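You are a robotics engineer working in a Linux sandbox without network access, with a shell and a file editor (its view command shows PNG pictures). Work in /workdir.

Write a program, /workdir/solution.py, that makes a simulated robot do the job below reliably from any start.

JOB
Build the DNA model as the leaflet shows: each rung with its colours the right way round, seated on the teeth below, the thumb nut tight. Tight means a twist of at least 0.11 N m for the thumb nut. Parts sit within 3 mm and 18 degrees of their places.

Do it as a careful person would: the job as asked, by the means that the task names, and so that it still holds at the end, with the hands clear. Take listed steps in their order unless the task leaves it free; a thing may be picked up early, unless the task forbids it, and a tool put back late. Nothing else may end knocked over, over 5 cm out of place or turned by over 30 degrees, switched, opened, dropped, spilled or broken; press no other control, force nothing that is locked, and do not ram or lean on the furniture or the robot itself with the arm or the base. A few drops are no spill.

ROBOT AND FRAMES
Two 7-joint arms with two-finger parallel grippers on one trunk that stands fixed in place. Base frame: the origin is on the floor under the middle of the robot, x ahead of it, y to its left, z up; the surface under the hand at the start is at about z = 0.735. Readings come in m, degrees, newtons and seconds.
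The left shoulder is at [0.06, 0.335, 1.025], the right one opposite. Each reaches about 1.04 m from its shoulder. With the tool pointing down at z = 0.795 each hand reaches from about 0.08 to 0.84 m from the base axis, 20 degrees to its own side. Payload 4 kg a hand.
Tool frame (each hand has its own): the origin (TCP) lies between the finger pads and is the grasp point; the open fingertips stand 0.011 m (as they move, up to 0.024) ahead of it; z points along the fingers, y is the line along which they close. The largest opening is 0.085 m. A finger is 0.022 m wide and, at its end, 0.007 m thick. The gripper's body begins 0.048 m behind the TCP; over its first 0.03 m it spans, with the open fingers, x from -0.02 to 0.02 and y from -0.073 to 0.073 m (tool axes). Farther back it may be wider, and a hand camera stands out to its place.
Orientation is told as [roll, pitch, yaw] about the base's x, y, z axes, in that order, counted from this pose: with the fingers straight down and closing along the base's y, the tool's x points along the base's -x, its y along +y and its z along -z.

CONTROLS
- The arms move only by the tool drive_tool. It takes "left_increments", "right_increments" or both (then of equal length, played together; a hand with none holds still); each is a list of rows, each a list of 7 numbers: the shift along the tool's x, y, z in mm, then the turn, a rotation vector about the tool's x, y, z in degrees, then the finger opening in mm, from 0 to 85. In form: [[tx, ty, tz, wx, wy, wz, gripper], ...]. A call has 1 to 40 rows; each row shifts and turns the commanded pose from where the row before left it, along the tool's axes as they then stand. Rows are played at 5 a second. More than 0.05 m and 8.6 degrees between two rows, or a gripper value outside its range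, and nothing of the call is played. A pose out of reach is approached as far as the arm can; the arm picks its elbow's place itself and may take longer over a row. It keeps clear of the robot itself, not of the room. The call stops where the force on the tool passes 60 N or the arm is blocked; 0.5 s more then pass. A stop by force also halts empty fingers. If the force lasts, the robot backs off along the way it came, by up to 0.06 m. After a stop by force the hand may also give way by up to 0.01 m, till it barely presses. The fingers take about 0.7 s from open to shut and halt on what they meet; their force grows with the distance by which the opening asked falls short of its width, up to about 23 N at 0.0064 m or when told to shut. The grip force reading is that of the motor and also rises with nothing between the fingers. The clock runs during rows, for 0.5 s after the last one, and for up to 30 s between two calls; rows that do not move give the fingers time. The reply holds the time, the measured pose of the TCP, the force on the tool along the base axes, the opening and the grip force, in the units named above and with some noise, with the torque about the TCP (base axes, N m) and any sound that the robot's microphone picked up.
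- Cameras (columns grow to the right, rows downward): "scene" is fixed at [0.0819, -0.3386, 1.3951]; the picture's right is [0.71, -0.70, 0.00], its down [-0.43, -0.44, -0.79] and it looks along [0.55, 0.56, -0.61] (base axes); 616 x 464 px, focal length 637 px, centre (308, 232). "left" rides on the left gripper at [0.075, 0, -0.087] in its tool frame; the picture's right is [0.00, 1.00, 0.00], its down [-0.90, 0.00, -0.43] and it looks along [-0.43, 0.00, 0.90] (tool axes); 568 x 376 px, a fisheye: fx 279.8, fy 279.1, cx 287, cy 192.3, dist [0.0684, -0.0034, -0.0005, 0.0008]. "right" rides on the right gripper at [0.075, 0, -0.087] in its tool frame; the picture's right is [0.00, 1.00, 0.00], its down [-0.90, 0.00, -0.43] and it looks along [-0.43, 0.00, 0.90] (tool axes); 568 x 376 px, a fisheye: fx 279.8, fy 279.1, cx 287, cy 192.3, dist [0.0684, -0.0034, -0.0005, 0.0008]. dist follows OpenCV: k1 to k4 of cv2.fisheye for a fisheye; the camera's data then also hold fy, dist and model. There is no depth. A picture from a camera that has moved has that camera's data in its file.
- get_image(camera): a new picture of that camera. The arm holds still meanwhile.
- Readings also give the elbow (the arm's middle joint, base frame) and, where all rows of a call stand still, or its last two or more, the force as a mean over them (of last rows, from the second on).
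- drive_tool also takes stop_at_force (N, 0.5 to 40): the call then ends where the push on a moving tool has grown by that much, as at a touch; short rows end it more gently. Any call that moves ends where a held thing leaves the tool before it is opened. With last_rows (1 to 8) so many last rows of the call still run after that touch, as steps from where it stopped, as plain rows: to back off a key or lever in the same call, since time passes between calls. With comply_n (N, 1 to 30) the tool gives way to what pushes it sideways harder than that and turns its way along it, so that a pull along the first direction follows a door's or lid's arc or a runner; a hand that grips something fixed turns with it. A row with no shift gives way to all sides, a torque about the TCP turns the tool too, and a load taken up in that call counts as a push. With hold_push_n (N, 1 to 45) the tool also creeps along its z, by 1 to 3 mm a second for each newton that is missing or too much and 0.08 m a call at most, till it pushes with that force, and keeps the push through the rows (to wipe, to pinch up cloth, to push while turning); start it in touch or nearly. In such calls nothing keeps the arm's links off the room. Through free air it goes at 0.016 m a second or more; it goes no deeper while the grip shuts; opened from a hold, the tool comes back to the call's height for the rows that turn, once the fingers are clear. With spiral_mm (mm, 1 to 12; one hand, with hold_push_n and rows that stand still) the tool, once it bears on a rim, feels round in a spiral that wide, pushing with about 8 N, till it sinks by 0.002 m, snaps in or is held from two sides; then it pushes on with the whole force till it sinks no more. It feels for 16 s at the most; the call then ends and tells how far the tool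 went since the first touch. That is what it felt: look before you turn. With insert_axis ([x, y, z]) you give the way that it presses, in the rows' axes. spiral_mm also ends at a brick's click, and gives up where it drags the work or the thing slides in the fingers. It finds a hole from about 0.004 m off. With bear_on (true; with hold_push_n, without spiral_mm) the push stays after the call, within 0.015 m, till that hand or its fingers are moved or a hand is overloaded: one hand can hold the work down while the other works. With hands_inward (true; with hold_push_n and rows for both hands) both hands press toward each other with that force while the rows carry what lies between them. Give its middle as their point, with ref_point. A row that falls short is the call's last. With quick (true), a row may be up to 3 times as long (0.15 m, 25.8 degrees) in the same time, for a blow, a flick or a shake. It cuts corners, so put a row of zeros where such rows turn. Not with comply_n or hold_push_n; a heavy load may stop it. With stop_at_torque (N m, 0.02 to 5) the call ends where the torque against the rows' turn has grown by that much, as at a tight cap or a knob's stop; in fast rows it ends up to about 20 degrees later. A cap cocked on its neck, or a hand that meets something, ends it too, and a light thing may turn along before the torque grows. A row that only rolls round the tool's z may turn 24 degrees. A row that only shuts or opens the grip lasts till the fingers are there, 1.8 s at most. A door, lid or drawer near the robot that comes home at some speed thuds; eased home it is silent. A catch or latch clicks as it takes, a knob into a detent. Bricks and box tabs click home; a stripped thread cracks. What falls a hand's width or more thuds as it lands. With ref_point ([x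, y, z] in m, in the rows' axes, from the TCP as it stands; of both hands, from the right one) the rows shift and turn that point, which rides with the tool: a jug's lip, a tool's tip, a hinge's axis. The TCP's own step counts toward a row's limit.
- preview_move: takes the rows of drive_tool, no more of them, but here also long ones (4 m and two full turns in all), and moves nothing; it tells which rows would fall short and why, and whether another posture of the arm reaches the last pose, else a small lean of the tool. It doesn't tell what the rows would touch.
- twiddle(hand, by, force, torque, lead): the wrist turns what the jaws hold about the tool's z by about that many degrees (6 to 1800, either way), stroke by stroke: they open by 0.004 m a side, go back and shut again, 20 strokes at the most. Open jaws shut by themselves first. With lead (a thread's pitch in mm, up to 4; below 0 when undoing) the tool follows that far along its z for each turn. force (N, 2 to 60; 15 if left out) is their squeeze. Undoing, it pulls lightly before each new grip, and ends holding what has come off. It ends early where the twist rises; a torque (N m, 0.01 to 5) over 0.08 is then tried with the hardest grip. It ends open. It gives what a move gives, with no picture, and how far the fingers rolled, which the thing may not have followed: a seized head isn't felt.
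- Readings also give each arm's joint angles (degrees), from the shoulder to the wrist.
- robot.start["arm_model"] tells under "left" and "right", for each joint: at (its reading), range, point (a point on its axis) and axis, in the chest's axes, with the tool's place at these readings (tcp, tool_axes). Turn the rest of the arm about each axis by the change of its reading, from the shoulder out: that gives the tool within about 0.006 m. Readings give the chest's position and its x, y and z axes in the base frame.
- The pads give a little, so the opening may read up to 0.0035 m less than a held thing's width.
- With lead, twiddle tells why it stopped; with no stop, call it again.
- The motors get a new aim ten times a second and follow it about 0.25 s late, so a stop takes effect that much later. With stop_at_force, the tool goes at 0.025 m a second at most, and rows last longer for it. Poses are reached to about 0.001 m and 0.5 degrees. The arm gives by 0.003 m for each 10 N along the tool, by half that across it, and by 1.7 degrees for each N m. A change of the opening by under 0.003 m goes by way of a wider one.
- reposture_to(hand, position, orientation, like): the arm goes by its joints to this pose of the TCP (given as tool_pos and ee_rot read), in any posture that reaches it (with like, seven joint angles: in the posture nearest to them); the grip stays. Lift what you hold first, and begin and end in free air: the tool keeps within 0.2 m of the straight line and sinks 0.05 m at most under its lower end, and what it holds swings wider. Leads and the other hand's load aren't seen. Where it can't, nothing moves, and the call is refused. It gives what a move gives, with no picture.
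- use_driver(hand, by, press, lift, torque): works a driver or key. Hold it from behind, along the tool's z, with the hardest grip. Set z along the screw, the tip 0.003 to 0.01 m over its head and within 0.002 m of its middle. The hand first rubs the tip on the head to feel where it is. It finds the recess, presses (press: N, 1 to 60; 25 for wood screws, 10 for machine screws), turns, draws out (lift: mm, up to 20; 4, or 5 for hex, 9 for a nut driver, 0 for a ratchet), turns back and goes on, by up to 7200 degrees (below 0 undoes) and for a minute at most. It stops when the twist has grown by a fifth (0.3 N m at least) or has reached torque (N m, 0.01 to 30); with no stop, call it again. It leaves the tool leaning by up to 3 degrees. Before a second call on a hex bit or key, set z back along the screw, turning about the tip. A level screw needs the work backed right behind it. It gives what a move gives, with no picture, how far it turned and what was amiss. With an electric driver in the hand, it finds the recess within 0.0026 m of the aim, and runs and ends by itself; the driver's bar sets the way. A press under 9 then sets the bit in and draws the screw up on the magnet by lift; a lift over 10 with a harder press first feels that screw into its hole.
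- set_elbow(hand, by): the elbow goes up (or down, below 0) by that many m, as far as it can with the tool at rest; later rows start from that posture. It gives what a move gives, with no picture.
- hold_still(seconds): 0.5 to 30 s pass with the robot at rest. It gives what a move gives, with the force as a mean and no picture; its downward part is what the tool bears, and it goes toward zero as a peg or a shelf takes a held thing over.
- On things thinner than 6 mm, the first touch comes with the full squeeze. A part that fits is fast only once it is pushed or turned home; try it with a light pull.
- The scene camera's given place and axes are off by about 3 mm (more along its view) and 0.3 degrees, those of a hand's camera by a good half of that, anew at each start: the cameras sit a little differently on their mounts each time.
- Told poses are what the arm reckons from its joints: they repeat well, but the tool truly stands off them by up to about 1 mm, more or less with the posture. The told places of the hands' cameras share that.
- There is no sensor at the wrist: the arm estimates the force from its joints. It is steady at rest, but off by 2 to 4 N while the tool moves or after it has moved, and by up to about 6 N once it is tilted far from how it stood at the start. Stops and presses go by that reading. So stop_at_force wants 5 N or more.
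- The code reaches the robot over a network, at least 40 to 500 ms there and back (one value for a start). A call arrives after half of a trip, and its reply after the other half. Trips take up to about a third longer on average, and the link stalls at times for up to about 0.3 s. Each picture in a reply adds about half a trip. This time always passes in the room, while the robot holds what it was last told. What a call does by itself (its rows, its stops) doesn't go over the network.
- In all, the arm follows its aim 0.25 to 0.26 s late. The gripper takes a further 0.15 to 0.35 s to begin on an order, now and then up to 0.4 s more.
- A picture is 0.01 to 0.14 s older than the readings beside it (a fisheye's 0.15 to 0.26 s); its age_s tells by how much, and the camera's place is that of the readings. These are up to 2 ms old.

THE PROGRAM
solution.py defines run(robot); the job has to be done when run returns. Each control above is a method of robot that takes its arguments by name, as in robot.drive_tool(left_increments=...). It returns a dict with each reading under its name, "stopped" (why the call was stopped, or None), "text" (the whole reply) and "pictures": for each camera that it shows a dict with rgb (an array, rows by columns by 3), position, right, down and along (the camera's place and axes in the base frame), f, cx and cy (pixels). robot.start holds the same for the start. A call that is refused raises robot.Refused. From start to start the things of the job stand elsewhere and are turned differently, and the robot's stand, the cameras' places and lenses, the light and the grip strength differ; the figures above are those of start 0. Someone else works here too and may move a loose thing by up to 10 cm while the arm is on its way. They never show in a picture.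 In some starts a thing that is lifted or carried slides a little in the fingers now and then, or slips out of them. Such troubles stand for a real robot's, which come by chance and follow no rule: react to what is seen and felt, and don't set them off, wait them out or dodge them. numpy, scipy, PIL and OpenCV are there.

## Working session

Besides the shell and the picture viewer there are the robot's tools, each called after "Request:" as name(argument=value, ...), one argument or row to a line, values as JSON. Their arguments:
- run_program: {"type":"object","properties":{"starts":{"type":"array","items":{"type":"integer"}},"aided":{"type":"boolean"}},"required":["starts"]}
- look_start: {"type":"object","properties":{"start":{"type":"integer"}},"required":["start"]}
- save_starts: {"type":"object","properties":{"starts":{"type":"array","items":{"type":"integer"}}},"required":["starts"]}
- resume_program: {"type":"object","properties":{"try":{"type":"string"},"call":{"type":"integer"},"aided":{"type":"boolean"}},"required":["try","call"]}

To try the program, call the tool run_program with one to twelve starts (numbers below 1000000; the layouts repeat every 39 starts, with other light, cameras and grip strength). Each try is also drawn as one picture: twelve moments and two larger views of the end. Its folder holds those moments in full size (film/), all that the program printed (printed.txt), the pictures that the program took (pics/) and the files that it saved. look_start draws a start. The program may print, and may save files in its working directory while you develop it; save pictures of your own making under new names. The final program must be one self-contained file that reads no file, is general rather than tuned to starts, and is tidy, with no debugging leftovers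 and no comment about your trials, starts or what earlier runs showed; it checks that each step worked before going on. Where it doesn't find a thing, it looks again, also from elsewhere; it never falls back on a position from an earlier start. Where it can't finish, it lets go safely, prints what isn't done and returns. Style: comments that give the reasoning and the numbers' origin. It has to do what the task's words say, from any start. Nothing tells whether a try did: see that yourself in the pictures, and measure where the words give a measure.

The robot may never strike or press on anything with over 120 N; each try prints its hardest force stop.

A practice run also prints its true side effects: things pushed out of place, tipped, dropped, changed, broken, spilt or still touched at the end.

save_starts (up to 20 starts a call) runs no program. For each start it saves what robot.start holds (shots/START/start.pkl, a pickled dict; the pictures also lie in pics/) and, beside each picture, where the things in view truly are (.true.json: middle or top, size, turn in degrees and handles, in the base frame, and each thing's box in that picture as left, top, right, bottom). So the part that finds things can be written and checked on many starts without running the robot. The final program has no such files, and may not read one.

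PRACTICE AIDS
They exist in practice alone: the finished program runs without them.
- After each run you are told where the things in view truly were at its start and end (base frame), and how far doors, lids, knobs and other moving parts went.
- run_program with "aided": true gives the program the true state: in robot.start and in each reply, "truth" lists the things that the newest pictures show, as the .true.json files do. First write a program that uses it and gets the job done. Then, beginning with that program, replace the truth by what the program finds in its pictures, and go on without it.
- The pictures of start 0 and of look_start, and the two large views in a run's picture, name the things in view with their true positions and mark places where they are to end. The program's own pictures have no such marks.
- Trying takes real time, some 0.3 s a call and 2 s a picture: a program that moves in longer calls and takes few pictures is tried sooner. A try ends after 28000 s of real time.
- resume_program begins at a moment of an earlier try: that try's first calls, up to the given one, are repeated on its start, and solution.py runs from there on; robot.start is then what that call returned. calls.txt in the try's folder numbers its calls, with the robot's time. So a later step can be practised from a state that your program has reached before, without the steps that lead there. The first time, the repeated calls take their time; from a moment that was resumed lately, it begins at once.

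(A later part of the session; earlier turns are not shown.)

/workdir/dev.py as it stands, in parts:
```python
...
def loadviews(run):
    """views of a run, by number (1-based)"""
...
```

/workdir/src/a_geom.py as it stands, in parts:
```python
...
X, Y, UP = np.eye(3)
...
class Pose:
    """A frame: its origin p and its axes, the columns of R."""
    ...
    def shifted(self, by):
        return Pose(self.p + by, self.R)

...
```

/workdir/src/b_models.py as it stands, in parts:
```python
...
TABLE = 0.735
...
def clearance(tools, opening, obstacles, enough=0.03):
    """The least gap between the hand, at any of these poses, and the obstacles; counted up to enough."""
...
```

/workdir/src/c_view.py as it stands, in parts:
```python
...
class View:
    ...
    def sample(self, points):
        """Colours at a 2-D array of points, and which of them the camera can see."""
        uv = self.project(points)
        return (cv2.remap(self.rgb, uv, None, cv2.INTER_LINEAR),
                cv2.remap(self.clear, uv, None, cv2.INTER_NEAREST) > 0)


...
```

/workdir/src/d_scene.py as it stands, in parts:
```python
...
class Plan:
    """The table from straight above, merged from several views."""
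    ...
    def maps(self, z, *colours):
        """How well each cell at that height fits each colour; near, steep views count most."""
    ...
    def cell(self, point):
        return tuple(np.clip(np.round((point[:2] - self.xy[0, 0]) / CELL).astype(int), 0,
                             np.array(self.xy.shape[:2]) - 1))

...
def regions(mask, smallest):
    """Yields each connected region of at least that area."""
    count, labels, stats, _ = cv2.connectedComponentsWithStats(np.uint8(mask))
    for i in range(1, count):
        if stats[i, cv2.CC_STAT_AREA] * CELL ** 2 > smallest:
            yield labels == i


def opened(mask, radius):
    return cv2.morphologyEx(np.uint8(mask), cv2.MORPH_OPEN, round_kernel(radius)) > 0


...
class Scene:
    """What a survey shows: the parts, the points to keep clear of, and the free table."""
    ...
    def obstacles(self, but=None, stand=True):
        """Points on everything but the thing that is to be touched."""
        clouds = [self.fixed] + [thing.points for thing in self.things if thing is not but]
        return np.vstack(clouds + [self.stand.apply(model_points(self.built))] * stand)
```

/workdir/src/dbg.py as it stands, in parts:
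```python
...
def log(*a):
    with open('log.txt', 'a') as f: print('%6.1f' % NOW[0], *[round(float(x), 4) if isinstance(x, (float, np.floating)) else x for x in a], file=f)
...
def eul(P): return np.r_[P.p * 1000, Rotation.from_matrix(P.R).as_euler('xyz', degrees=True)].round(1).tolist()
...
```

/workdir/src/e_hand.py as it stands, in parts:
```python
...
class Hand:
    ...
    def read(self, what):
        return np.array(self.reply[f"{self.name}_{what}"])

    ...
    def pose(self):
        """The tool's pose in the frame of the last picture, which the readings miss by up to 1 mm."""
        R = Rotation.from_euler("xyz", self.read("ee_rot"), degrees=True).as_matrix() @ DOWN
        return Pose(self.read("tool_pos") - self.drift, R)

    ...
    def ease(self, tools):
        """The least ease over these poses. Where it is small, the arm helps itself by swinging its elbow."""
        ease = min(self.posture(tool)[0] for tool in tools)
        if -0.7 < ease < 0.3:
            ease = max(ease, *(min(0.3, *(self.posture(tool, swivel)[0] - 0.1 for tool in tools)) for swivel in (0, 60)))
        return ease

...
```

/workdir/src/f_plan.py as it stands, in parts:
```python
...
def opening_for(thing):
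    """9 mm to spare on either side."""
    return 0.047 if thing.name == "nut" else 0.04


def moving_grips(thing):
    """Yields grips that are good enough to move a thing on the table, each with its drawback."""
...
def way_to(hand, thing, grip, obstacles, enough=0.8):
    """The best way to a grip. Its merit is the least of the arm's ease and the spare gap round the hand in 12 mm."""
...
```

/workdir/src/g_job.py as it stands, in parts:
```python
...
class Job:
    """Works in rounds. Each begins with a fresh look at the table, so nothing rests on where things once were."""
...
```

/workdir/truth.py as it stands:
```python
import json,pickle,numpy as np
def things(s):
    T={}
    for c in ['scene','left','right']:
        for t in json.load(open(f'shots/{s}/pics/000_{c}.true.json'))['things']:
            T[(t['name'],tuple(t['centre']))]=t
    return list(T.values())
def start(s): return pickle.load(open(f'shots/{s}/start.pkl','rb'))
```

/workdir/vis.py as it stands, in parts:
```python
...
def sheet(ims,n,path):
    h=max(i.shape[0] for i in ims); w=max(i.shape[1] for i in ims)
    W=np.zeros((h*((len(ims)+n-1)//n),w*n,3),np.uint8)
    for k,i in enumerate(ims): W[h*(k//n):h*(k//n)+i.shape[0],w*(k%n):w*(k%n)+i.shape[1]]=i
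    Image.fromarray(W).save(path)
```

View /workdir/runs/016_start21/film.png

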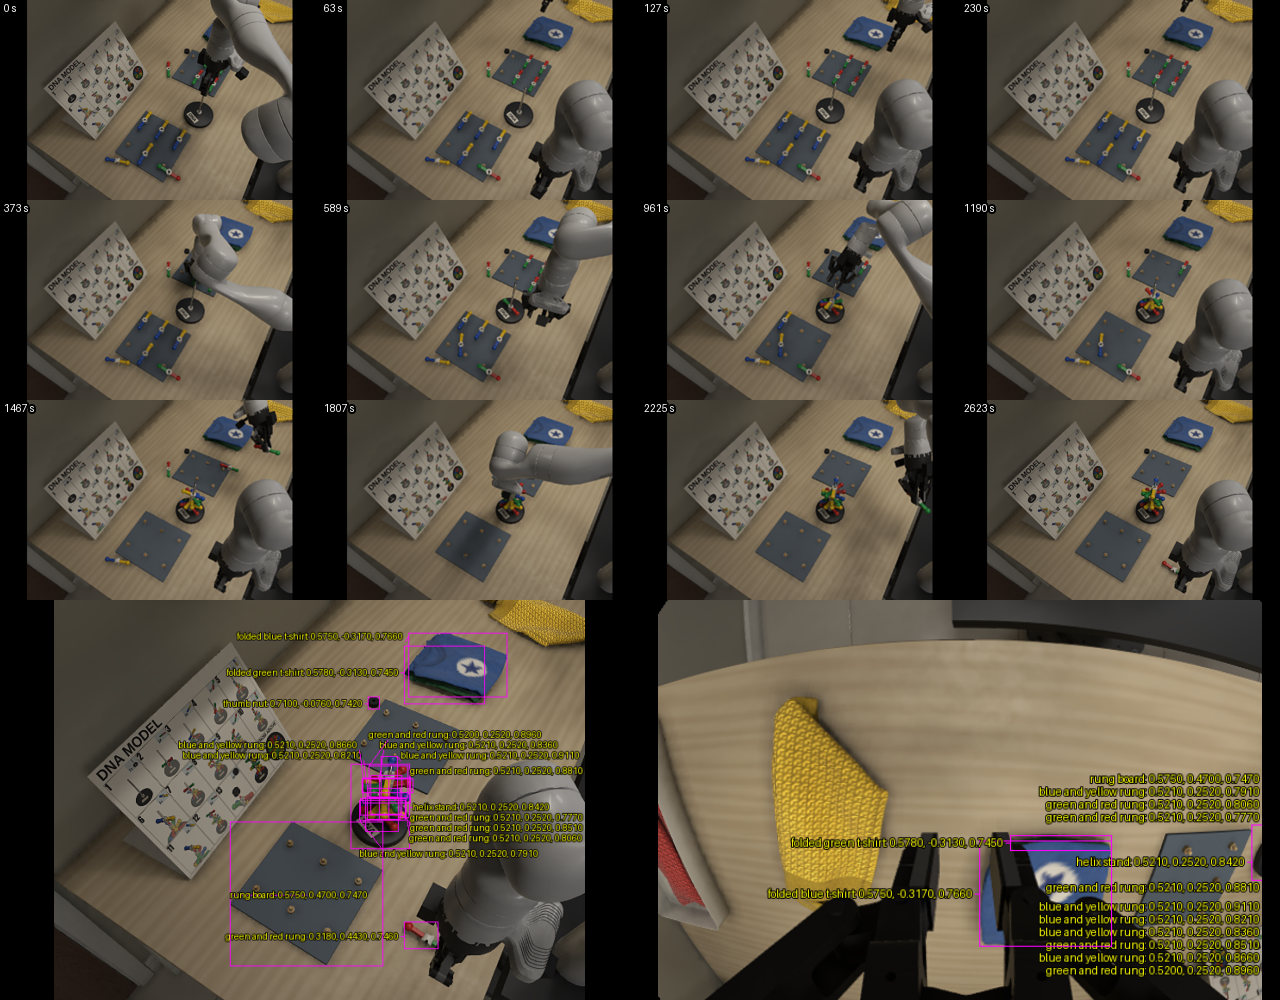

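```bash
cd /workdir && python -c "
import truth,numpy as np,os
for s in sorted(map(int,os.listdir('shots'))):
    st=truth.start(s); T=truth.things(s); sd=[t for t in T if 'stand' in t['name']]
    print(s,np.round(st['left_joint angles']).astype(int).tolist(),np.round(st['right_joint angles']).astype(int).tolist(),np.round(st['left_tool_pos'],2).tolist(), sd and sd[0]['centre'][:2])
print(truth.start(0)['arm_model']['left']['range'])
"; sed -n 1,14p runs/016_start36/log.txt | cut -c1-200; sed -n 1,12p runs/016_start21/calls.txt | cut -c1-200
```

```text
0 [-4, 28, -36, 79, 17, 78, 148] [0, 32, -35, 79, 18, 75, 144] [0.51, 0.18, 1.03] [0.588, 0.179]
1 [6, 17, -29, 80, 8, 85, 145] [-12, 16, -46, 86, 12, 82, 146] [0.44, 0.14, 1.09] [0.65, 0.141]
2 [-8, 22, -29, 88, 11, 73, 158] [-9, 32, -48, 77, 23, 81, 142] [0.49, 0.24, 1.02] [0.573, 0.144]
3 [4, 33, -36, 71, 19, 82, 142] [-30, 30, -68, 80, 28, 88, 144] [0.53, 0.13, 1.03] [0.629, 0.106]
4 [0, 32, -36, 79, 19, 75, 144] [-9, 18, -44, 88, 13, 80, 144] [0.52, 0.15, 0.99] [0.486, 0.159]
5 [11, 23, -29, 82, 12, 78, 139] [-45, 35, -86, 89, 35, 89, 140] [0.45, 0.1, 1.04] [0.642, 0.092]
6 [14, 21, -25, 76, 9, 85, 142] [-26, 30, -64, 80, 26, 86, 144] [0.45, 0.1, 1.08] [0.621, 0.093]
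7 [9, 17, -24, 80, 7, 85, 147] [-7, 18, -44, 84, 13, 82, 143] [0.44, 0.14, 1.09] [0.511, 0.156]
8 [-5, 28, -38, 76, 17, 81, 148] [-11, 18, -46, 88, 13, 80, 144] [0.51, 0.18, 1.04] [0.679, 0.137]
9 [-13, 24, -35, 92, 14, 68, 156] [-19, 31, -55, 85, 26, 77, 142] [0.48, 0.25, 0.99] [0.626, 0.148]
10 [-15, 32, -51, 83, 25, 77, 142] [-6, 31, -42, 80, 21, 76, 144] [0.51, 0.2, 1.01] [0.545, 0.196]
11 [-1, 14, -31, 85, 7, 83, 150] [-31, 35, -69, 91, 33, 78, 138] [0.42, 0.18, 1.09] [0.39, 0.145]
12 [-12, 35, -52, 83, 28, 76, 138] [-18, 32, -56, 84, 27, 78, 141] [0.51, 0.18, 0.99] [0.426, 0.134]
13 [7, 35, -33, 72, 19, 78, 141] [-26, 31, -62, 86, 28, 79, 142] [0.53, 0.11, 1.0] [0.521, 0.079]
14 [-9, 27, -37, 85, 16, 74, 150] [-11, 32, -47, 82, 23, 76, 142] [0.5, 0.21, 1.01] [0.39, 0.137]
15 [-27, 41, -68, 84, 38, 80, 138] [-36, 31, -75, 81, 29, 90, 144] [0.52, 0.25, 0.99] [0.503, 0.146]
16 [-1, 15, -32, 86, 8, 81, 149] [-5, 20, -43, 85, 14, 81, 141] [0.43, 0.17, 1.08] [0.507, 0.207]
17 [15, 20, -23, 76, 8, 85, 143] [-42, 37, -72, 92, 36, 78, 146] [0.45, 0.11, 1.09] [0.683, 0.093]
18 [0, 33, -37, 79, 20, 75, 142] [-14, 30, -50, 81, 22, 80, 144] [0.52, 0.15, 0.99] [0.68, 0.15]
19 [-10, 28, -40, 83, 18, 76, 148] [11, 20, -26, 79, 9, 83, 143] [0.5, 0.2, 1.02] [0.421, 0.201]
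20 [8, 34, -32, 69, 17, 82, 142] [34, 31, 62, 88, -28, 78, -150] [0.53, 0.11, 1.02] [0.721, 0.036]
21 [132, -47, 80, 95, 46, 94, 127] [10, 36, -30, 72, 17, 77, 141] [0.46, 0.29, 1.03] [0.478, 0.251]
22 [-9, 25, -36, 84, 15, 76, 152] [-6, 19, -44, 86, 13, 80, 142] [0.5, 0.21, 1.02] [0.422, 0.141]
23 [-35, 33, -69, 92, 31, 77, 141] [-6, 34, -45, 81, 24, 75, 141] [0.47, 0.27, 1.0] [0.726, 0.238]
24 [-12, 24, -35, 90, 14, 70, 155] [-32, 33, -69, 89, 32, 80, 140] [0.49, 0.24, 1.0] [0.545, 0.141]
25 [4, 34, -34, 75, 18, 77, 142] [-24, 31, -64, 78, 28, 87, 142] [0.53, 0.13, 1.0] [0.442, 0.084]
26 [-9, 33, -49, 79, 25, 78, 140] [-27, 32, -68, 79, 29, 88, 141] [0.52, 0.17, 1.01] [0.627, 0.132]
27 [16, 25, -26, 81, 11, 76, 138] [118, -35, 81, 93, 34, 93, 143] [0.45, 0.08, 1.03] [0.636, 0.033]
28 [-9, 31, -43, 84, 21, 74, 144] [-22, 32, -63, 80, 29, 84, 140] [0.51, 0.19, 0.99] [0.537, 0.098]
29 [-2, 16, -34, 88, 9, 78, 147] [-16, 32, -55, 82, 27, 79, 141] [0.43, 0.17, 1.06] [0.658, 0.148]
30 [-28, 41, -73, 81, 39, 86, 138] [-9, 30, -46, 77, 22, 81, 144] [0.52, 0.25, 1.02] [0.573, 0.193]
31 [1, 30, -34, 75, 17, 80, 146] [-22, 33, -61, 85, 29, 79, 140] [0.52, 0.15, 1.03] [0.686, 0.139]
32 [14, 21, -24, 74, 8, 86, 142] [-16, 15, -48, 86, 11, 83, 147] [0.45, 0.1, 1.09] [0.682, 0.079]
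33 [10, 35, -31, 69, 17, 80, 141] [-47, 32, -85, 86, 32, 90, 143] [0.53, 0.1, 1.01] [0.551, 0.037]
34 [13, 19, -22, 79, 7, 83, 144] [-40, 40, -83, 93, 40, 84, 133] [0.44, 0.12, 1.08] [0.681, 0.087]
35 [-9, 34, -49, 80, 25, 78, 140] [-27, 30, -63, 85, 27, 81, 144] [0.52, 0.17, 1.01] [0.507, 0.15]
36 [-6, 30, -40, 78, 19, 79, 145] [-34, 33, -58, 87, 29, 76, 153] [0.51, 0.18, 1.02] [0.71, 0.072]
37 [-3, 11, -28, 89, 5, 81, 154] [-31, 35, -70, 90, 33, 78, 138] [0.41, 0.2, 1.08] [0.601, 0.14]
38 [6, 19, -29, 83, 9, 80, 144] [-43, 34, -83, 87, 34, 89, 140] [0.44, 0.13, 1.06] [0.568, 0.085]
39 [-16, 19, -34, 86, 11, 79, 161] [-5, 32, -45, 74, 22, 82, 142] [0.48, 0.26, 1.05] [0.588, 0.179]
[[-175.0, 175.0], [-126.0, 126.0], [-175.0, 175.0], [2.0, 145.0], [-175.0, 175.0], [-117.0, 117.0], [-175.0, 175.0]]
   6.5 cal left [173. 161. 128.] [-1.0746  0.4628 -1.0123]
  26.4 cal right [175. 153. 121.] [ 0.6433  2.2776 -3.4221]
  26.4 swivel right -17 [-0.0441 -0.2799  1.429 ] [-28.8 -15.4 -38.1 121.7  -9.7  70.8 175.1]
  32.4 === step 0 round 0 cpu 1
  77.8 survey 6 [709.3, 71.4, 735.0, 0.0, 0.0, -17.1] rrrrryryyyyn
  77.8 move stand [709.3, 71.4, 735.0, 0.0, 0.0, -17.1] [669.8, 85.8, 735.0, 0.0, 0.0, -17.1] -0.2522 0.1363
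 107.7 rod 8 [709.9, 72.6, 734.5, -0.0, 0.0, -18.2] 0.95 [710.   72.6 947.6] 0.93
 115.2 closed 0.0 25.0 [-0.1, 0.2, -0.6, 0.4, -0.0, 0.1] [ 1.4 -0.2  0.3]
 115.2 SETBACK the fingers closed on nothing
 116.8 === step 0 round 1 cpu 8
 156.6 survey 14 [622.0, 68.6, 735.0, 0.0, 0.0, -22.5] rrryrryyyryn
 156.6 way left direct 0.7 [539.1, 382.7, 758.2, -0.0, -0.6, -90.0] [-11.1, 1.6, 18.9, 180.0, 36.0, 172.0]
 180.5 examine 16 red [540.1, 382.7, 759.7, 0.0, 0.6, -90.0] 0 0.78 [1.  0.  1.4] TRUE green and d=[0.1, 0.7, -1.3] yaw -90.0 tilt 0
 188.4 closed 0.0216 33.8 [0.5, -0.1, -0.3, 0.3, 0.4, -0.2] [0.1 0.2 1.1]
1 1.3 s drive_tool
2 1.4 s preview_move
3 5.4 s drive_tool
4 5.4 s get_image
5 5.6 s preview_move
6 14.1 s drive_tool
7 16.3 s drive_tool
8 17.1 s drive_tool
9 17.1 s preview_move
10 20.7 s drive_tool
11 20.8 s get_image
12 20.9 s preview_move
```

```bash
cd /workdir && grep -nE "SETBACK|FERRY" runs/016_start{20,23,33}/log.txt | sed 's/runs.016_start//; s/.log.txt//' | cut -c1-170; cat kin.py
```

```text
20:59: 559.5 way left FERRY 0.77 [708.2, 411.2, 747.1, -0.0, 4.9, 47.1] [18.0, -0.0, 20.2, 180.0, 18.0, 180.0]
20:80: 759.9 way right FERRY 0.8 [623.8, -127.9, 759.6, 0.0, -0.1, -90.0] [23.5, -0.0, 18.0, 180.0, 0.0, 180.0]
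20:100: 960.4 way left FERRY 0.12 [788.7, 203.1, 744.4, -0.0, 0.6, 47.4] [30.8, -0.0, 19.9, 180.0, 36.0, 180.0]
20:164:1447.7 way left FERRY 0.12 [486.2, 210.2, 745.3, -0.0, -1.2, -73.5] [-53.2, 0.0, 19.9, 180.0, 36.0, 180.0]
20:208:1831.7 way left FERRY 0.81 [398.5, 0.6, 746.0, 0.0, 2.1, 0.8] [29.0, 0.0, 20.2, 180.0, 18.0, 0.0]
20:240:2128.7 way left FERRY 0.84 [358.3, 53.4, 746.3, 0.0, -2.3, -1.5] [-12.3, 0.0, 19.9, 180.0, 36.0, 0.0]
20:252:2278.9 SETBACK the next part is not to be seen
20:272:2493.3 SETBACK the part has slid in the fingers
20:291:2652.6 way right FERRY 0.41 [729.3, -283.1, 749.9, 0.9, 0.9, -0.0] [-7.9, 7.9, 22.2, 180.0, 36.0, 135.0]
20:302:2775.0 SETBACK the left arm cannot reach [0.68 0.05 1.01]
20:311:2860.3 SETBACK the left arm cannot reach [0.68 0.05 1.01]
20:323:2957.3 SETBACK the left arm cannot reach [0.68 0.05 1.01]
20:335:3056.7 SETBACK the left arm cannot reach [0.68 0.05 1.01]
20:347:3157.8 SETBACK the left arm cannot reach [0.68 0.05 1.01]
20:357:3244.5 SETBACK the left arm cannot reach [0.68 0.05 1.01]
20:369:3344.9 SETBACK the left arm cannot reach [0.68 0.05 1.01]
20:378:3430.8 SETBACK the left arm cannot reach [0.68 0.05 1.01]
20:389:3533.9 SETBACK the left arm cannot reach [0.68 0.05 1.01]
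23:64: 533.8 way left FERRY 0.65 [625.8, 533.0, 756.6, -0.0, -0.7, -90.1] [28.1, -0.0, 20.0, 180.0, -15.0, 180.0]
23:88: 715.7 way left FERRY 0.78 [626.7, 59.8, 760.7, 0.0, 0.2, -89.9] [-28.1, 0.0, 20.0, 180.0, -15.0, 0.0]
23:107: 912.2 way left FERRY 0.27 [710.4, 407.7, 757.2, -0.0, -0.3, -89.8] [23.5, -0.0, 18.0, 180.0, 0.0, 180.0]
23:128:1085.6 way left FERRY 0.68 [498.1, -88.1, 749.2, -0.0, 4.4, 134.2] [42.0, -0.0, 18.0, 180.0, 0.0, 180.0]
23:130:1108.9 way right FERRY 0.74 [501.2, -88.7, 748.3, 0.0, 6.7, 134.6] [46.6, -0.0, 20.0, 180.0, -15.0, 180.0]
23:132:1134.3 way left FERRY 0.78 [499.6, -88.4, 748.7, -0.0, 5.8, 134.5] [42.0, -0.0, 18.0, 180.0, 0.0, 180.0]
23:134:1161.2 SETBACK the part looks different from every side
23:138:1199.7 way left FERRY 0.68 [498.1, -87.9, 749.2, -0.0, 4.2, 134.1] [42.0, -0.0, 18.0, 180.0, 0.0, 180.0]
23:140:1223.1 way right FERRY 0.75 [501.2, -88.9, 748.5, 0.0, 6.8, 134.6] [46.6, -0.0, 20.0, 180.0, -15.0, 180.0]
23:142:1248.2 way left FERRY 0.78 [499.4, -88.5, 748.5, 0.0, 5.8, 134.5] [42.0, -0.0, 18.0, 180.0, 0.0, 180.0]
23:144:1275.3 SETBACK the part looks different from every side
23:148:1313.9 way left FERRY 0.68 [498.1, -88.3, 749.0, -0.0, 3.8, 134.1] [42.0, -0.0, 18.0, 180.0, 0.0, 180.0]
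23:150:1337.9 way right FERRY 0.72 [501.5, -88.7, 747.9, 0.0, 6.1, 134.5] [46.6, -0.0, 20.0, 180.0, -15.0, 180.0]
23:173:1533.6 way right FERRY 0.33 [669.4, -67.7, 753.0, -0.0, -0.3, -89.8] [28.1, -0.0, 20.0, 180.0, -15.0, 180.0]
23:195:1709.3 way left FERRY 0.15 [697.0, 625.0, 749.6, -0.0, -0.3, 131.8] [-12.3, 0.0, 19.9, 180.0, 36.0, 0.0]
23:217:1877.3 way right FERRY 0.09 [712.4, 58.8, 761.1, -0.0, 1.2, -89.5] [34.7, 0.0, 19.9, 180.0, 36.0, 0.0]
23:242:2064.0 way right FERRY 0.78 [711.4, -65.0, 759.9, 0.0, 0.2, -0.0] [-5.5, -0.0, 22.5, 180.0, 18.0, 180.0]
33:81: 698.6 way left FERRY 0.52 [759.0, 391.7, 752.0, 0.0, -0.1, -5.1] [36.5, -0.0, 20.2, 180.0, 18.0, 180.0]
33:100: 889.0 way right FERRY 0.78 [589.5, -129.4, 758.2, -0.0, -1.3, -90.0] [28.1, -0.0, 20.0, 180.0, -15.0, 180.0]
33:112:1001.1 SETBACK the right arm was stopped: stopped in row 15 (right hand): the held thing left the tool; the commanded pose is now the measured one
33:115:1044.9 way left FERRY 0.8 [377.2, -41.7, 744.4, -0.0, -2.2, -7.9] [-23.5, 0.0, 18.0, 180.0, 0.0, 0.0]
33:127:1163.2 SETBACK the fingers closed on nothing
33:194:1707.1 way left FERRY 0.8 [400.7, 133.7, 744.4, 0.0, 2.1, -155.3] [-23.5, 0.0, 18.0, 180.0, 0.0, 0.0]
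33:214:1884.2 way left FERRY 0.8 [453.1, 166.2, 744.2, 0.0, -0.4, 152.5] [-23.5, 0.0, 18.0, 180.0, 0.0, 0.0]
33:219:1930.4 SETBACK the left arm was stopped: stopped in row 34 (left hand): the held thing left the tool; the commanded pose is now the measured one
33:235:2059.6 SETBACK no hand can get at the next part
33:239:2107.2 SETBACK no hand can get at the next part
33:243:2155.6 SETBACK no hand can get at the next part
33:247:2205.1 SETBACK no hand can get at the next part
33:251:2253.7 SETBACK no hand can get at the next part
33:255:2302.9 SETBACK no hand can get at the next part
33:259:2351.9 SETBACK no hand can get at the next part
33:263:2399.9 SETBACK no hand can get at the next part
33:267:2447.8 SETBACK no hand can get at the next part
33:271:2496.6 SETBACK no hand can get at the next part
import numpy as np
from lib0 import *
def posture(h,p,R,sw):
    sg=1 if h=='left' else -1
    S=np.array([0.06,0.335*sg,1.025]); W=p-R[:,2]*0.3095; D=np.linalg.norm(W-S); a=(W-S)/D
    up=np.array([0,0,1.])-a*a[2]; up/=np.linalg.norm(up); o=np.cross(up,a)*sg
    c=np.clip((0.42**2+D*D-0.3145**2)/(2*0.42*D),-1,1); t=np.radians(sw)
    E=S+0.42*(c*a+np.sqrt(1-c*c)*(up*np.cos(t)+o*np.sin(t)))
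    f=(W-E)/np.linalg.norm(W-E); ax=np.cross(f,R[:,2])
    return D,np.degrees(np.arccos(f@R[:,2])),np.degrees(np.arctan2(-sg*ax@R[:,0],-ax@R[:,1]))*-1
def okplace(h,S,az,k,sws=(0,20,40,60)):
    for sw in sws:
        Q=[]
        for z,dy in((0.967,0.03),(0.967,-0.03),(0.957,0),(0.86,0),(0.767+0.016*k,0)):
            if z<0.767+0.016*k: continue
            p,R=lean_pose([S[0],S[1],z],az); Q.append(posture(h,p+R[:,1]*dy,R,sw))
        Q=np.array(Q); q7=np.unwrap(Q[:,2],period=360)
        if Q[:,0].min()>0.28 and Q[:,0].max()<0.72 and Q[:,1].max()<114 and Q[:,1].min()>18 and abs(q7).max()<172: return True
    return False
if __name__=='__main__':
    print(posture('left',np.array([0.529,0.319,0.839]),ori(0,-35,-90),21),posture('right',np.array([0.421,-0.14,1.03]),ori(),19))
    from truth import *
    for s in range(39):
        st=[t for t in things(s) if t['name']=='helix stand']
        if not st: print(s,'?'); continue
        S=st[0]['centre']; o={}
        for h in('left','right'):
            o[h]=''.join('.abB'[okplace(h,S,st[0]['yaw']+34.3*k,k)+2*okplace(h,S,st[0]['yaw']+34.3*k+180,k)] for k in range(11))
        print(s,S[:2],o['left'],o['right'],'NONE' if any(a==b=='.' for a,b in zip(*o.values())) else '')
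```

```bash
cd /workdir && cat t5.py | head -40; python -c "
import truth
for t in truth.things(33): print(t)
" | cut -c1-260; sed -n 228,240p runs/016_start33/log.txt | cut -c1-200
```

```text
from dev import *
exec(open('src/dbg.py').read().replace("open('log.txt', 'a')","open('/dev/null','a')"))
import sys
class R: pass
for s in (1,2,5,12,22,26):
    V=[v for v in mkviews(f'009_start{s}') if 'survey' in v.tag]
    rb=R(); rb.start=truth.start(s); J=Job(rb)
    t0=time.time(); sc=J.scene=Scene(V,0); t1=time.time()
    print(s,'%.1f'%(t1-t0),''.join(t.name[0] for t in sc.things),len(sc.fixed),'standease %.2f'%stand_ease(J.hands,sc.stand,0))
    for step in range(12):
        J.built=step; sc.built=min(step,11); tk=J.takers(); t1=time.time()
        th=[t for t in sc.things if t.name==name_for(step)]
        if not th: print('none'); continue
        try:
            w,d=J.choose(th,tk); o=f'{w.hand.name[0]}{"" if d else "F"}{w.merit:.2f}'
            if not d: w2=way_to_free_table(sc,w.hand,w.thing,w.grip,tk); o+=f'>{w2.merit:.2f}'
            sc.things=[t for t in sc.things if t is not w.thing]
        except Setback as e: o=str(e)
        print(o+'(%.0fs)'%(time.time()-t1),end=' ')
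    print()
    if s in (2,26):
        im=np.dstack([np.clip(sc.room/0.1,0,1)*200]*3).astype(np.uint8)
        for p in sc.fixed: im[sc.plan.cell(p)]=(min(255,int((p[2]-.735)*3000)),0,255)
        Image.fromarray(im[::-1,::-1]).save(f'v/room{s}.png')
sheet([np.array(Image.open(f'v/room{s}.png')) for s in (2,26)],2,'v/a.png')
{'name': 'helix stand', 'centre': [0.551, 0.037, 0.842], 'size': [0.13, 0.13, 0.214], 'yaw': -58.0, 'tilt': 0, 'foot_top_z': [0.735, 0.949], 'box': [436, 143, 550, 255]}
{'name': 'green and red rung', 'centre': [0.562, 0.354, 0.753], 'size': [0.103, 0.022, 0.019], 'yaw': -32.0, 'tilt': 0, 'foot_top_z': [0.743, 0.762], 'box': [558, 168, 587, 206]}
{'name': 'blue and yellow rung', 'centre': [0.758, 0.393, 0.753], 'size': [0.103, 0.022, 0.019], 'yaw': -5.0, 'tilt': 0, 'foot_top_z': [0.743, 0.762], 'box': [541, 238, 563, 273]}
{'name': 'green and red rung', 'centre': [0.675, -0.128, 0.761], 'size': [0.103, 0.022, 0.019], 'yaw': -90.0, 'tilt': 0, 'foot_top_z': [0.751, 0.77], 'box': [355, 237, 384, 252]}
{'name': 'blue and yellow rung', 'centre': [0.575, 0.235, 0.761], 'size': [0.103, 0.022, 0.019], 'yaw': -94.0, 'tilt': 0, 'foot_top_z': [0.751, 0.77], 'box': [525, 188, 558, 201]}
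{'name': 'blue and yellow rung', 'centre': [0.744, 0.222, 0.761], 'size': [0.103, 0.022, 0.019], 'yaw': -94.0, 'tilt': 0, 'foot_top_z': [0.751, 0.77], 'box': [495, 252, 528, 268]}
{'name': 'green and red rung', 'centre': [0.675, -0.252, 0.761], 'size': [0.103, 0.022, 0.019], 'yaw': -90.0, 'tilt': 0, 'foot_top_z': [0.751, 0.77], 'box': [287, 238, 345, 254]}
{'name': 'blue and yellow rung', 'centre': [0.669, 0.352, 0.761], 'size': [0.103, 0.022, 0.019], 'yaw': -94.0, 'tilt': 0, 'foot_top_z': [0.751, 0.77], 'box': [544, 222, 572, 237]}
{'name': 'green and red rung', 'centre': [0.59, -0.128, 0.761], 'size': [0.103, 0.022, 0.019], 'yaw': -90.0, 'tilt': 0, 'foot_top_z': [0.751, 0.77], 'box': [361, 196, 418, 212]}
{'name': 'green and red rung', 'centre': [0.76, -0.128, 0.761], 'size': [0.103, 0.022, 0.019], 'yaw': -90.0, 'tilt': 0, 'foot_top_z': [0.751, 0.77], 'box': [349, 270, 383, 287]}
{'name': 'blue and yellow rung', 'centre': [0.66, 0.229, 0.761], 'size': [0.103, 0.022, 0.019], 'yaw': -94.0, 'tilt': 0, 'foot_top_z': [0.751, 0.77], 'box': [510, 223, 543, 237]}
{'name': 'green and red rung', 'centre': [0.57, -0.262, 0.753], 'size': [0.103, 0.022, 0.019], 'yaw': 65.0, 'tilt': 0, 'foot_top_z': [0.743, 0.762], 'box': [283, 176, 340, 206]}
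{'name': 'thumb nut', 'centre': [0.827, -0.32, 0.742], 'size': [0.03, 0.03, 0.014], 'yaw': 152.0, 'tilt': 0, 'foot_top_z': [0.735, 0.749], 'box': [272, 290, 287, 304]}
{'name': 'rung board', 'centre': [0.665, 0.291, 0.747], 'size': [0.23, 0.23, 0.025], 'yaw': -94.0, 'tilt': 0, 'foot_top_z': [0.735, 0.76], 'box': [485, 174, 583, 271]}
{'name': 'rung board', 'centre': [0.675, -0.19, 0.747], 'size': [0.23, 0.23, 0.025], 'yaw': -90.0, 'tilt': 0, 'foot_top_z': [0.735, 0.76], 'box': [287, 181, 417, 284]}
{'name': 'folded blue t-shirt', 'centre': [0.676, -0.517, 0.766], 'size': [0.215, 0.244, 0.021], 'yaw': -89.0, 'tilt': 0, 'foot_top_z': [0.754, 0.778], 'box': [111, 184, 232, 290]}
2008.8 seated [-1.  -0.   0.1] [-0.3  2.   0.8]
2014.5 top 0.83 1
2014.5 rod 220 [551.1, 35.3, 734.6, 0.2, -0.1, -56.1] 0.85 [550.   35.4 948.1] 0.98
2014.5 check 220 [-0.1, -0.3, 0.5, -0.0, 0.2, -0.1] TRUE green and d=[-1.9, -1.9, 0.5] yaw 38.0 tilt 0
2014.5 === step 9 round 0 cpu 154
2038.2 swivel left 74 [0.2881 0.584  1.271 ] [-46.1  55.  -95.8  79.4  62.1  92.9 142.3]
2059.6 survey 226 [550.8, 35.7, 735.0, 0.0, 0.0, -56.3] yrn
2059.6 SETBACK no hand can get at the next part
2059.6 === step 9 round 1 cpu 159
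2085.3 swivel left 77 [0.293 0.589 1.262] [-45.9  56.6 -98.5  79.6  64.4  94.8 141.2]
2107.2 survey 232 [550.7, 35.4, 735.0, 0.0, 0.0, -56.4] yrn
2107.2 SETBACK no hand can get at the next part
2107.2 === step 9 round 2 cpu 164
```

View /workdir/runs/016_start33/film.png

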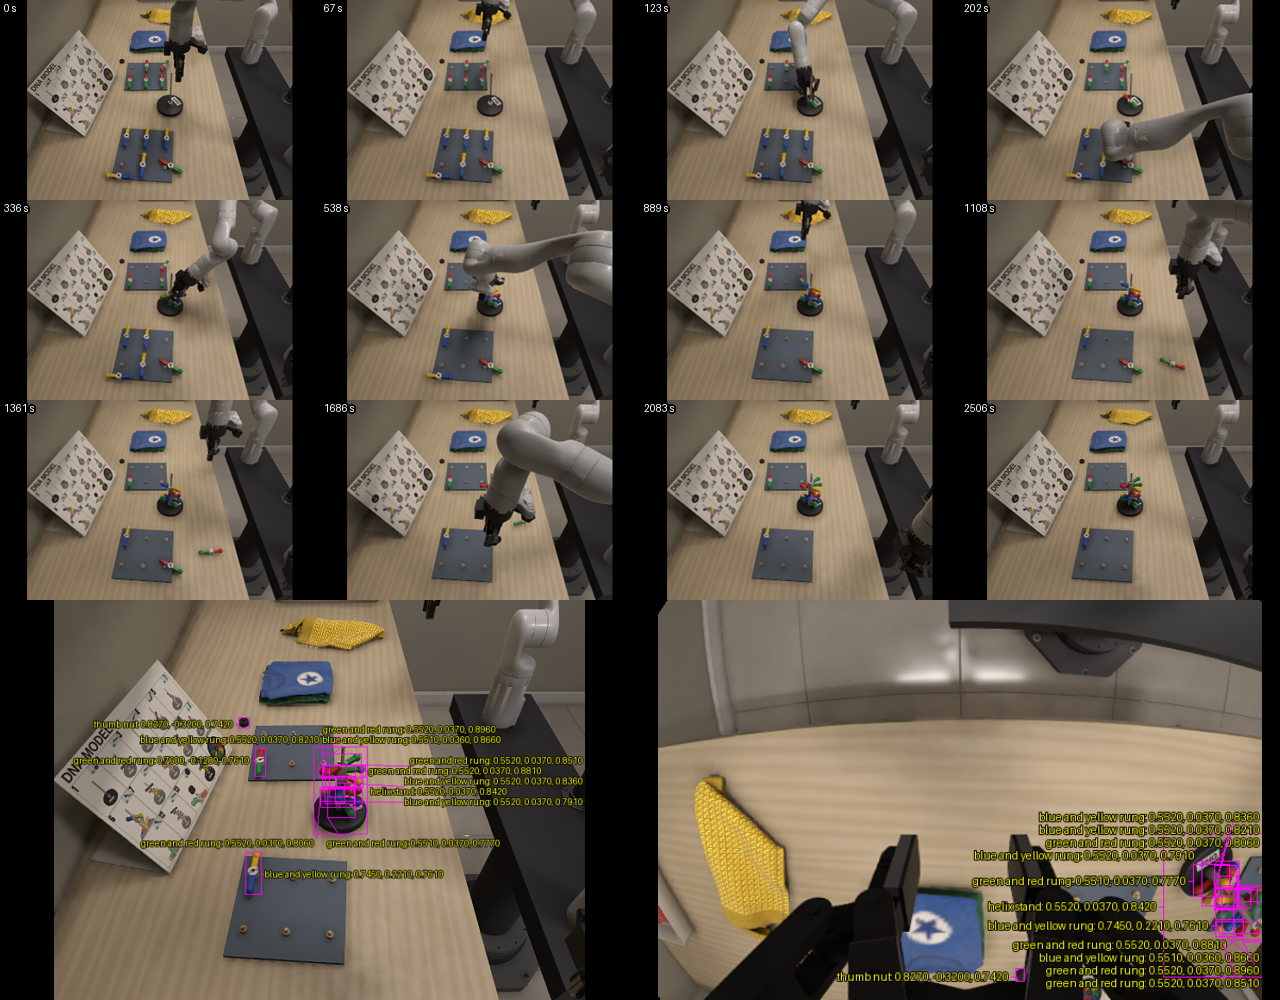

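```bash
cd /workdir && cat > t7.py <<'E'
from dev import *
exec(open('src/dbg.py').read().replace("open('log.txt', 'a')","open('/dev/null','a')"))
class R: pass
g=loadviews('016_start33'); V=[g(n) for n in range(221,227)]
rb=R(); rb.start=truth.start(33); J=Job(rb)
sc=J.scene=Scene(V,9,(0.753,))
im=np.dstack([np.clip(sc.room/0.1,0,1)*200]*3).astype(np.uint8)
for p in sc.fixed: im[sc.plan.cell(p)]=(min(255,int((p[2]-.735)*3000)),0,255)
pl=Plan(V,(0.05,1.0),(-0.7,0.9)); pts=np.dstack([pl.xy,np.full(pl.xy.shape[:2],TABLE)]); S=0;T=1e-6
for v in V:
    rgb,seen=v.sample(pts); w=seen*((v.eye[2]-TABLE)/np.linalg.norm(pts-v.eye,axis=-1))**8; S=S+w[...,None]*rgb; T=T+w
top=(np.clip(S/T[...,None]*np.array([1.12,1,0.79])*0.7,0,1)*255).astype(np.uint8)
for x in np.arange(0.1,1,0.1): top[pl.cell(np.array([x,0]))[0],::4]=(255,0,0)
for y in np.arange(-0.6,0.9,0.2): top[::4,pl.cell(np.array([0,y]))[1]]=(255,0,0)
sheet([im[::-1,::-1],top[::-1,::-1]],1,'v/a.png')
for t in sc.things:
    print(t.name,eul(t.pose))
    ob=sc.obstacles(but=t)
    for h in J.hands:
        for grip,d in moving_grips(t):
            tool=t.pose@grip; above=tool.shifted(0.025*UP); hover=above.shifted(-0.04*tool.R[:,2]); near=[tool, above, hover @ Pose(0.035 * Y), hover, hover @ Pose(-0.035 * Y)]
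            e=h.ease(near)
            if e>-0.1: print(' ',h.name,eul(grip),'ease %.2f clr %.4f'%(e,clearance(near,opening_for(t),ob)),'merit %.2f'%way_to(h,t,grip,ob).merit)
E
python t7.py | head -60
```

```text
yellow [744.6, 220.7, 758.5, -0.0, -1.3, -95.9]
  left [-23.5, 0.0, 18.0, 180.0, 0.0, 0.0] ease -0.09 clr 0.0094 merit -inf
  left [18.0, -0.0, 20.2, 180.0, 18.0, 180.0] ease -0.08 clr 0.0106 merit -inf
  left [18.9, 0.0, 20.0, 180.0, -15.0, 0.0] ease -0.08 clr 0.0106 merit -inf
  left [-23.5, -0.0, 18.0, 180.0, 0.0, 180.0] ease -0.09 clr 0.0094 merit -inf
  left [-42.0, 0.0, 18.0, 180.0, 0.0, 0.0] ease -0.08 clr 0.0090 merit -inf
  left [36.5, -0.0, 20.2, 180.0, 18.0, 180.0] ease -0.07 clr 0.0110 merit -inf
  left [37.4, 0.0, 20.0, 180.0, -15.0, 0.0] ease -0.07 clr 0.0110 merit -inf
  left [-42.0, 0.0, 18.0, 180.0, 0.0, 180.0] ease -0.08 clr 0.0090 merit -inf
  left [0.0, 0.0, 18.0, 180.0, 0.0, 0.0] ease -0.09 clr 0.0099 merit -inf
  left [-4.6, 0.0, 20.0, 180.0, -15.0, 0.0] ease -0.09 clr 0.0099 merit -inf
  left [-0.0, -0.0, 18.0, 180.0, 0.0, 180.0] ease -0.09 clr 0.0099 merit -inf
  left [-5.5, -0.0, 20.2, 180.0, 18.0, 180.0] ease -0.10 clr 0.0099 merit -inf
red [760.3, -129.0, 758.2, 0.0, 0.3, -89.9]
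nut [822.5, -319.8, 745.7, 0.6, 0.3, -0.0]
  right [-3.9, 3.9, 22.5, 180.0, 18.0, 135.0] ease -0.00 clr 0.0242 merit -inf
  right [-7.9, 7.9, 22.2, 180.0, 36.0, 135.0] ease 0.60 clr 0.0222 merit 0.60
  right [-5.5, -0.0, 22.5, 180.0, 18.0, 180.0] ease 0.59 clr 0.0255 merit 0.59
  right [-11.2, -0.0, 22.2, 180.0, 36.0, 180.0] ease 0.37 clr 0.0224 merit 0.37
  right [-3.9, -3.9, 22.5, -180.0, 18.0, -135.0] ease 0.03 clr 0.0065 merit 0.03
  right [-7.9, -7.9, 22.2, 180.0, 36.0, -135.0] ease 0.66 clr -0.0022 merit -inf
```

View /workdir/v/a.png

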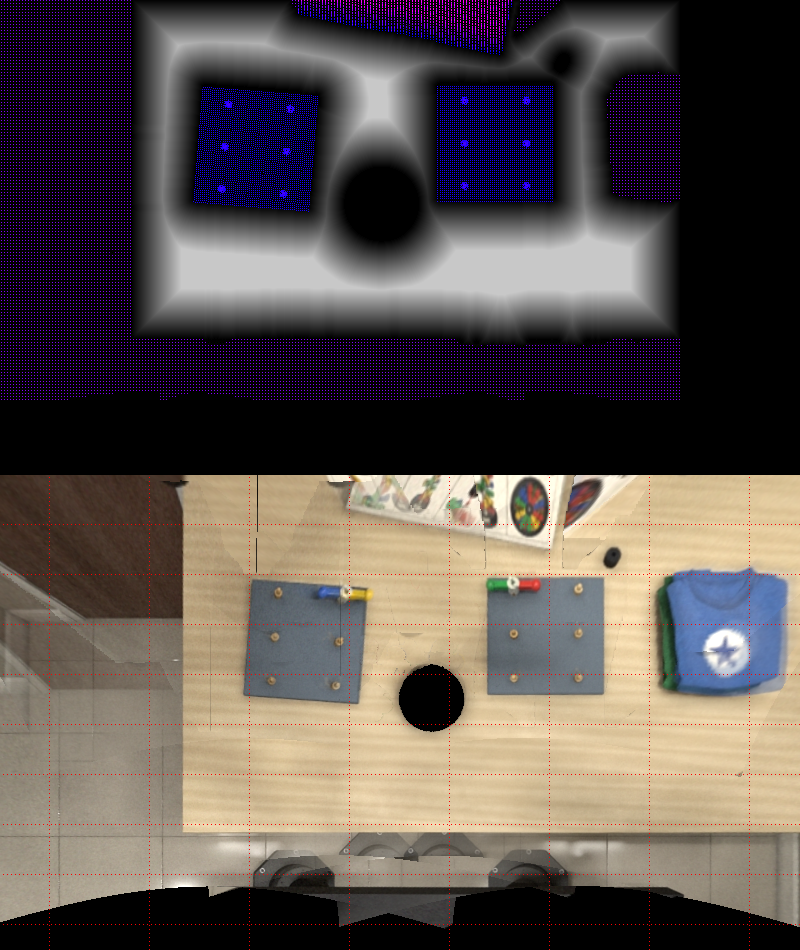

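```bash
cd /workdir && cat > t8.py <<'E'
from dev import *
import re
for run in ['012_start0','012_start1','012_start11']+['016_start%d'%s for s in (2,20,21,22,23,26,33,36)]:
    g=loadviews(run); V=[g(n) for n in range(1,7)]
    pl=Plan(V,(0.0,1.1),(-0.9,1.0)); wood,=pl.maps(TABLE,'wood'); m=opened(wood>0.35,0.01)
    reg=max(regions(m,0.05),key=np.sum); xy=pl.xy[reg]
    T={t['name']+str(t['centre']):t for v in V for t in (v.truth or [])}.values()
    print(run,'edge x %.3f..%.3f y %.3f..%.3f'%(np.percentile(xy[:,0],0.5),xy[:,0].max(),np.percentile(xy[:,1],0.5),np.percentile(xy[:,1],99.5)),[t['centre'][:2] for t in T if 'board' in t['name'] or 'stand' in t['name']],'wood',g.M[0]['wood'],g.M[3]['wood'])
    for l in open(f'runs/{run}/log.txt'):
        if re.match(r' *[\d.]+ stopped.*held thing left',l):
            t=float(l.split()[0]); p=np.array(eval(l[l.index('['):l.index(']')+1]))[:3]/1000
            before={tuple(x['centre']) for m in g.M if t-130<m['t']<t for x in (m['truth'] or [])}
            after=[x for m in [m for m in g.M if m['t']>t][:6] for x in (m['truth'] or []) if ('rung' in x['name'] and 'board' not in x['name'] or 'nut' in x['name']) and min(np.linalg.norm(np.array(x['centre'])-b) for b in before)>0.004]
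            print('   drop',p,{(x['name'][:5],tuple(((x['centre']-p)*1000).round()[:2]),x['tilt']) for x in after})
E
python t8.py; python -c "
import truth,numpy as np
for s in range(39):
    T=truth.things(s); print(s,[t['centre'][:2] for t in T if 'board' in t['name']],[t['centre'][:2] for t in T if 'nut' in t['name']], end=' | ' if s%2==0 else '\n')
"
```

```text
012_start0 edge x 0.238..1.098 y -0.890..0.682 [[0.588, 0.179], [0.624, 0.439], [0.621, -0.048]] wood [162. 139. 110.] [176. 152. 118.]
012_start1 edge x 0.188..1.098 y -0.888..0.626 [[0.65, 0.141], [0.575, 0.37], [0.575, -0.09]] wood [153. 134. 105.] [165. 140. 106.]
012_start11 edge x 0.190..1.098 y -0.890..0.628 [[0.39, 0.145], [0.571, 0.387], [0.575, -0.09]] wood [159. 145. 119.] [160. 153. 128.]
016_start2 edge x 0.186..1.028 y -0.886..0.628 [[0.573, 0.144], [0.564, 0.383], [0.571, -0.095]] wood [158. 141. 110.] [215. 189. 147.]
   drop [ 0.3789 -0.1517  1.0309] {('green', (np.float64(-29.0), np.float64(103.0)), 0)}
   drop [0.3815 0.3906 1.0297] {('blue ', (np.float64(-6.0), np.float64(-9.0)), 180)}
   drop [ 0.3131 -0.1593  0.7905] {('blue ', (np.float64(-27.0), np.float64(9.0)), 180)}
016_start20 edge x 0.236..1.098 y -0.888..0.530 [[0.721, 0.036], [0.625, 0.27], [0.625, -0.19]] wood [137. 123.  96.] [176. 157. 125.]
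016_start21 edge x 0.188..1.098 y -0.890..0.730 [[0.478, 0.251], [0.575, 0.01], [0.575, 0.47]] wood [169. 150. 119.] [176. 159. 129.]
   drop [ 0.3801 -0.1501  1.0299] {('green', (np.float64(86.0), np.float64(76.0)), 91)}
   drop [0.3809 0.3901 1.0291] {('green', (np.float64(-56.0), np.float64(59.0)), 0)}
   drop [0.38   0.3905 1.0307] {('blue ', (np.float64(15.0), np.float64(-8.0)), 0)}
   drop [0.2659 0.4065 1.0155] {('green', (np.float64(5.0), np.float64(-111.0)), 0)}
   drop [0.382  0.3898 1.0309] {('green', (np.float64(-37.0), np.float64(-13.0)), 180)}
016_start22 edge x 0.186..1.098 y -0.886..0.626 [[0.422, 0.141], [0.575, 0.37], [0.591, -0.101]] wood [179. 166. 138.] [228. 209. 173.]
   drop [ 0.3801 -0.1487  1.0298] {('blue ', (np.float64(85.0), np.float64(27.0)), 145)}
016_start23 edge x 0.236..1.098 y -0.890..0.726 [[0.726, 0.238], [0.628, -0.003], [0.625, 0.47]] wood [166. 150. 120.] [184. 170. 136.]
016_start26 edge x 0.186..1.098 y -0.888..0.628 [[0.627, 0.132], [0.572, 0.363], [0.575, -0.09]] wood [150. 138. 112.] [148. 135. 107.]
   drop [ 0.2975 -0.1394  0.7894] {('blue ', (np.float64(6.0), np.float64(2.0)), 180)}
016_start33 edge x 0.284..1.098 y -0.888..0.528 [[0.551, 0.037], [0.665, 0.291], [0.675, -0.19]] wood [129. 113.  90.] [158. 139. 114.]
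   drop [ 0.4208 -0.1036  1.0265] {('green', (np.float64(-43.0), np.float64(64.0)), 90)}
   drop [ 0.407  -0.0867  1.0159] {('green', (np.float64(-70.0), np.float64(115.0)), 0)}
016_start36 edge x 0.236..1.098 y -0.886..0.580 [[0.71, 0.072], [0.625, 0.32], [0.625, -0.14]] wood [173. 161. 128.] [175. 153. 121.]
0 [[0.621, -0.048]] [[0.702, -0.116]] | 1 [[0.575, -0.09]] [[0.647, -0.123]]
2 [[0.571, -0.095], [0.564, 0.383]] [[0.693, -0.165]] | 3 [[0.675, 0.32], [0.678, -0.145]] [[0.763, -0.207]]
4 [[0.575, 0.37], [0.59, -0.097]] [[0.677, -0.157]] | 5 [[0.625, -0.14]] [[0.71, -0.202]]
6 [[0.625, -0.14]] [[0.71, -0.202]] | 7 [[0.577, -0.091]] [[0.661, -0.156]]
8 [[0.625, 0.37], [0.625, -0.09]] [[0.73, -0.197]] | 9 [[0.575, 0.37], [0.575, -0.09]] [[0.707, -0.179]]
10 [[0.574, -0.049]] [[0.713, -0.138]] | 11 [[0.575, -0.09]] [[0.66, -0.152]]
12 [[0.575, -0.11], [0.575, 0.37]] [[0.656, -0.178]] | 13 [[0.625, -0.14], [0.625, 0.32]] [[0.751, -0.234]]
14 [[0.586, -0.099], [0.575, 0.37]] [[0.666, -0.168]] | 15 [[0.569, 0.386]] [[0.688, -0.163]]
16 [[0.579, -0.055]] [[0.697, -0.146]] | 17 [[0.571, -0.138]] [[0.738, -0.26]]
18 [[0.575, -0.09], [0.575, 0.37]] [[0.716, -0.199]] | 19 [[0.575, 0.42], [0.575, -0.04]] [[0.733, -0.141]]
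20 [[0.625, -0.19]] [[0.727, -0.289]] | 21 [[0.575, 0.01]] [[0.71, -0.076]]
22 [[0.575, 0.37], [0.591, -0.101]] [[0.676, -0.164]] | 23 [[0.628, -0.003]] [[0.713, -0.065]]
24 [[0.569, 0.378]] [[0.66, -0.152]] | 25 [[0.571, 0.334], [0.584, -0.151]] [[0.649, -0.204]]
26 [[0.572, 0.363], [0.575, -0.09]] [[0.712, -0.176]] | 27 [[0.575, 0.27], [0.575, -0.19]] [[0.66, -0.252]]
28 [[0.625, 0.32], [0.625, -0.14]] [[0.779, -0.27]] | 29 [[0.575, -0.09]] [[0.676, -0.186]]
30 [[0.625, 0.42], [0.639, -0.041]] [[0.726, -0.099]] | 31 [[0.583, -0.092]] [[0.67, -0.15]]
32 [[0.582, -0.139], [0.575, 0.32]] [[0.697, -0.243]] | 33 [[0.665, 0.291], [0.675, -0.19]] [[0.827, -0.32]]
34 [[0.576, -0.154]] [[0.656, -0.222]] | 35 [[0.575, 0.37], [0.575, -0.09]] [[0.681, -0.152]]
36 [[0.625, -0.14]] [[0.71, -0.202]] | 37 [[0.575, -0.09]] [[0.719, -0.183]]
38 [[0.644, -0.145]] [[0.734, -0.2]] | 
```

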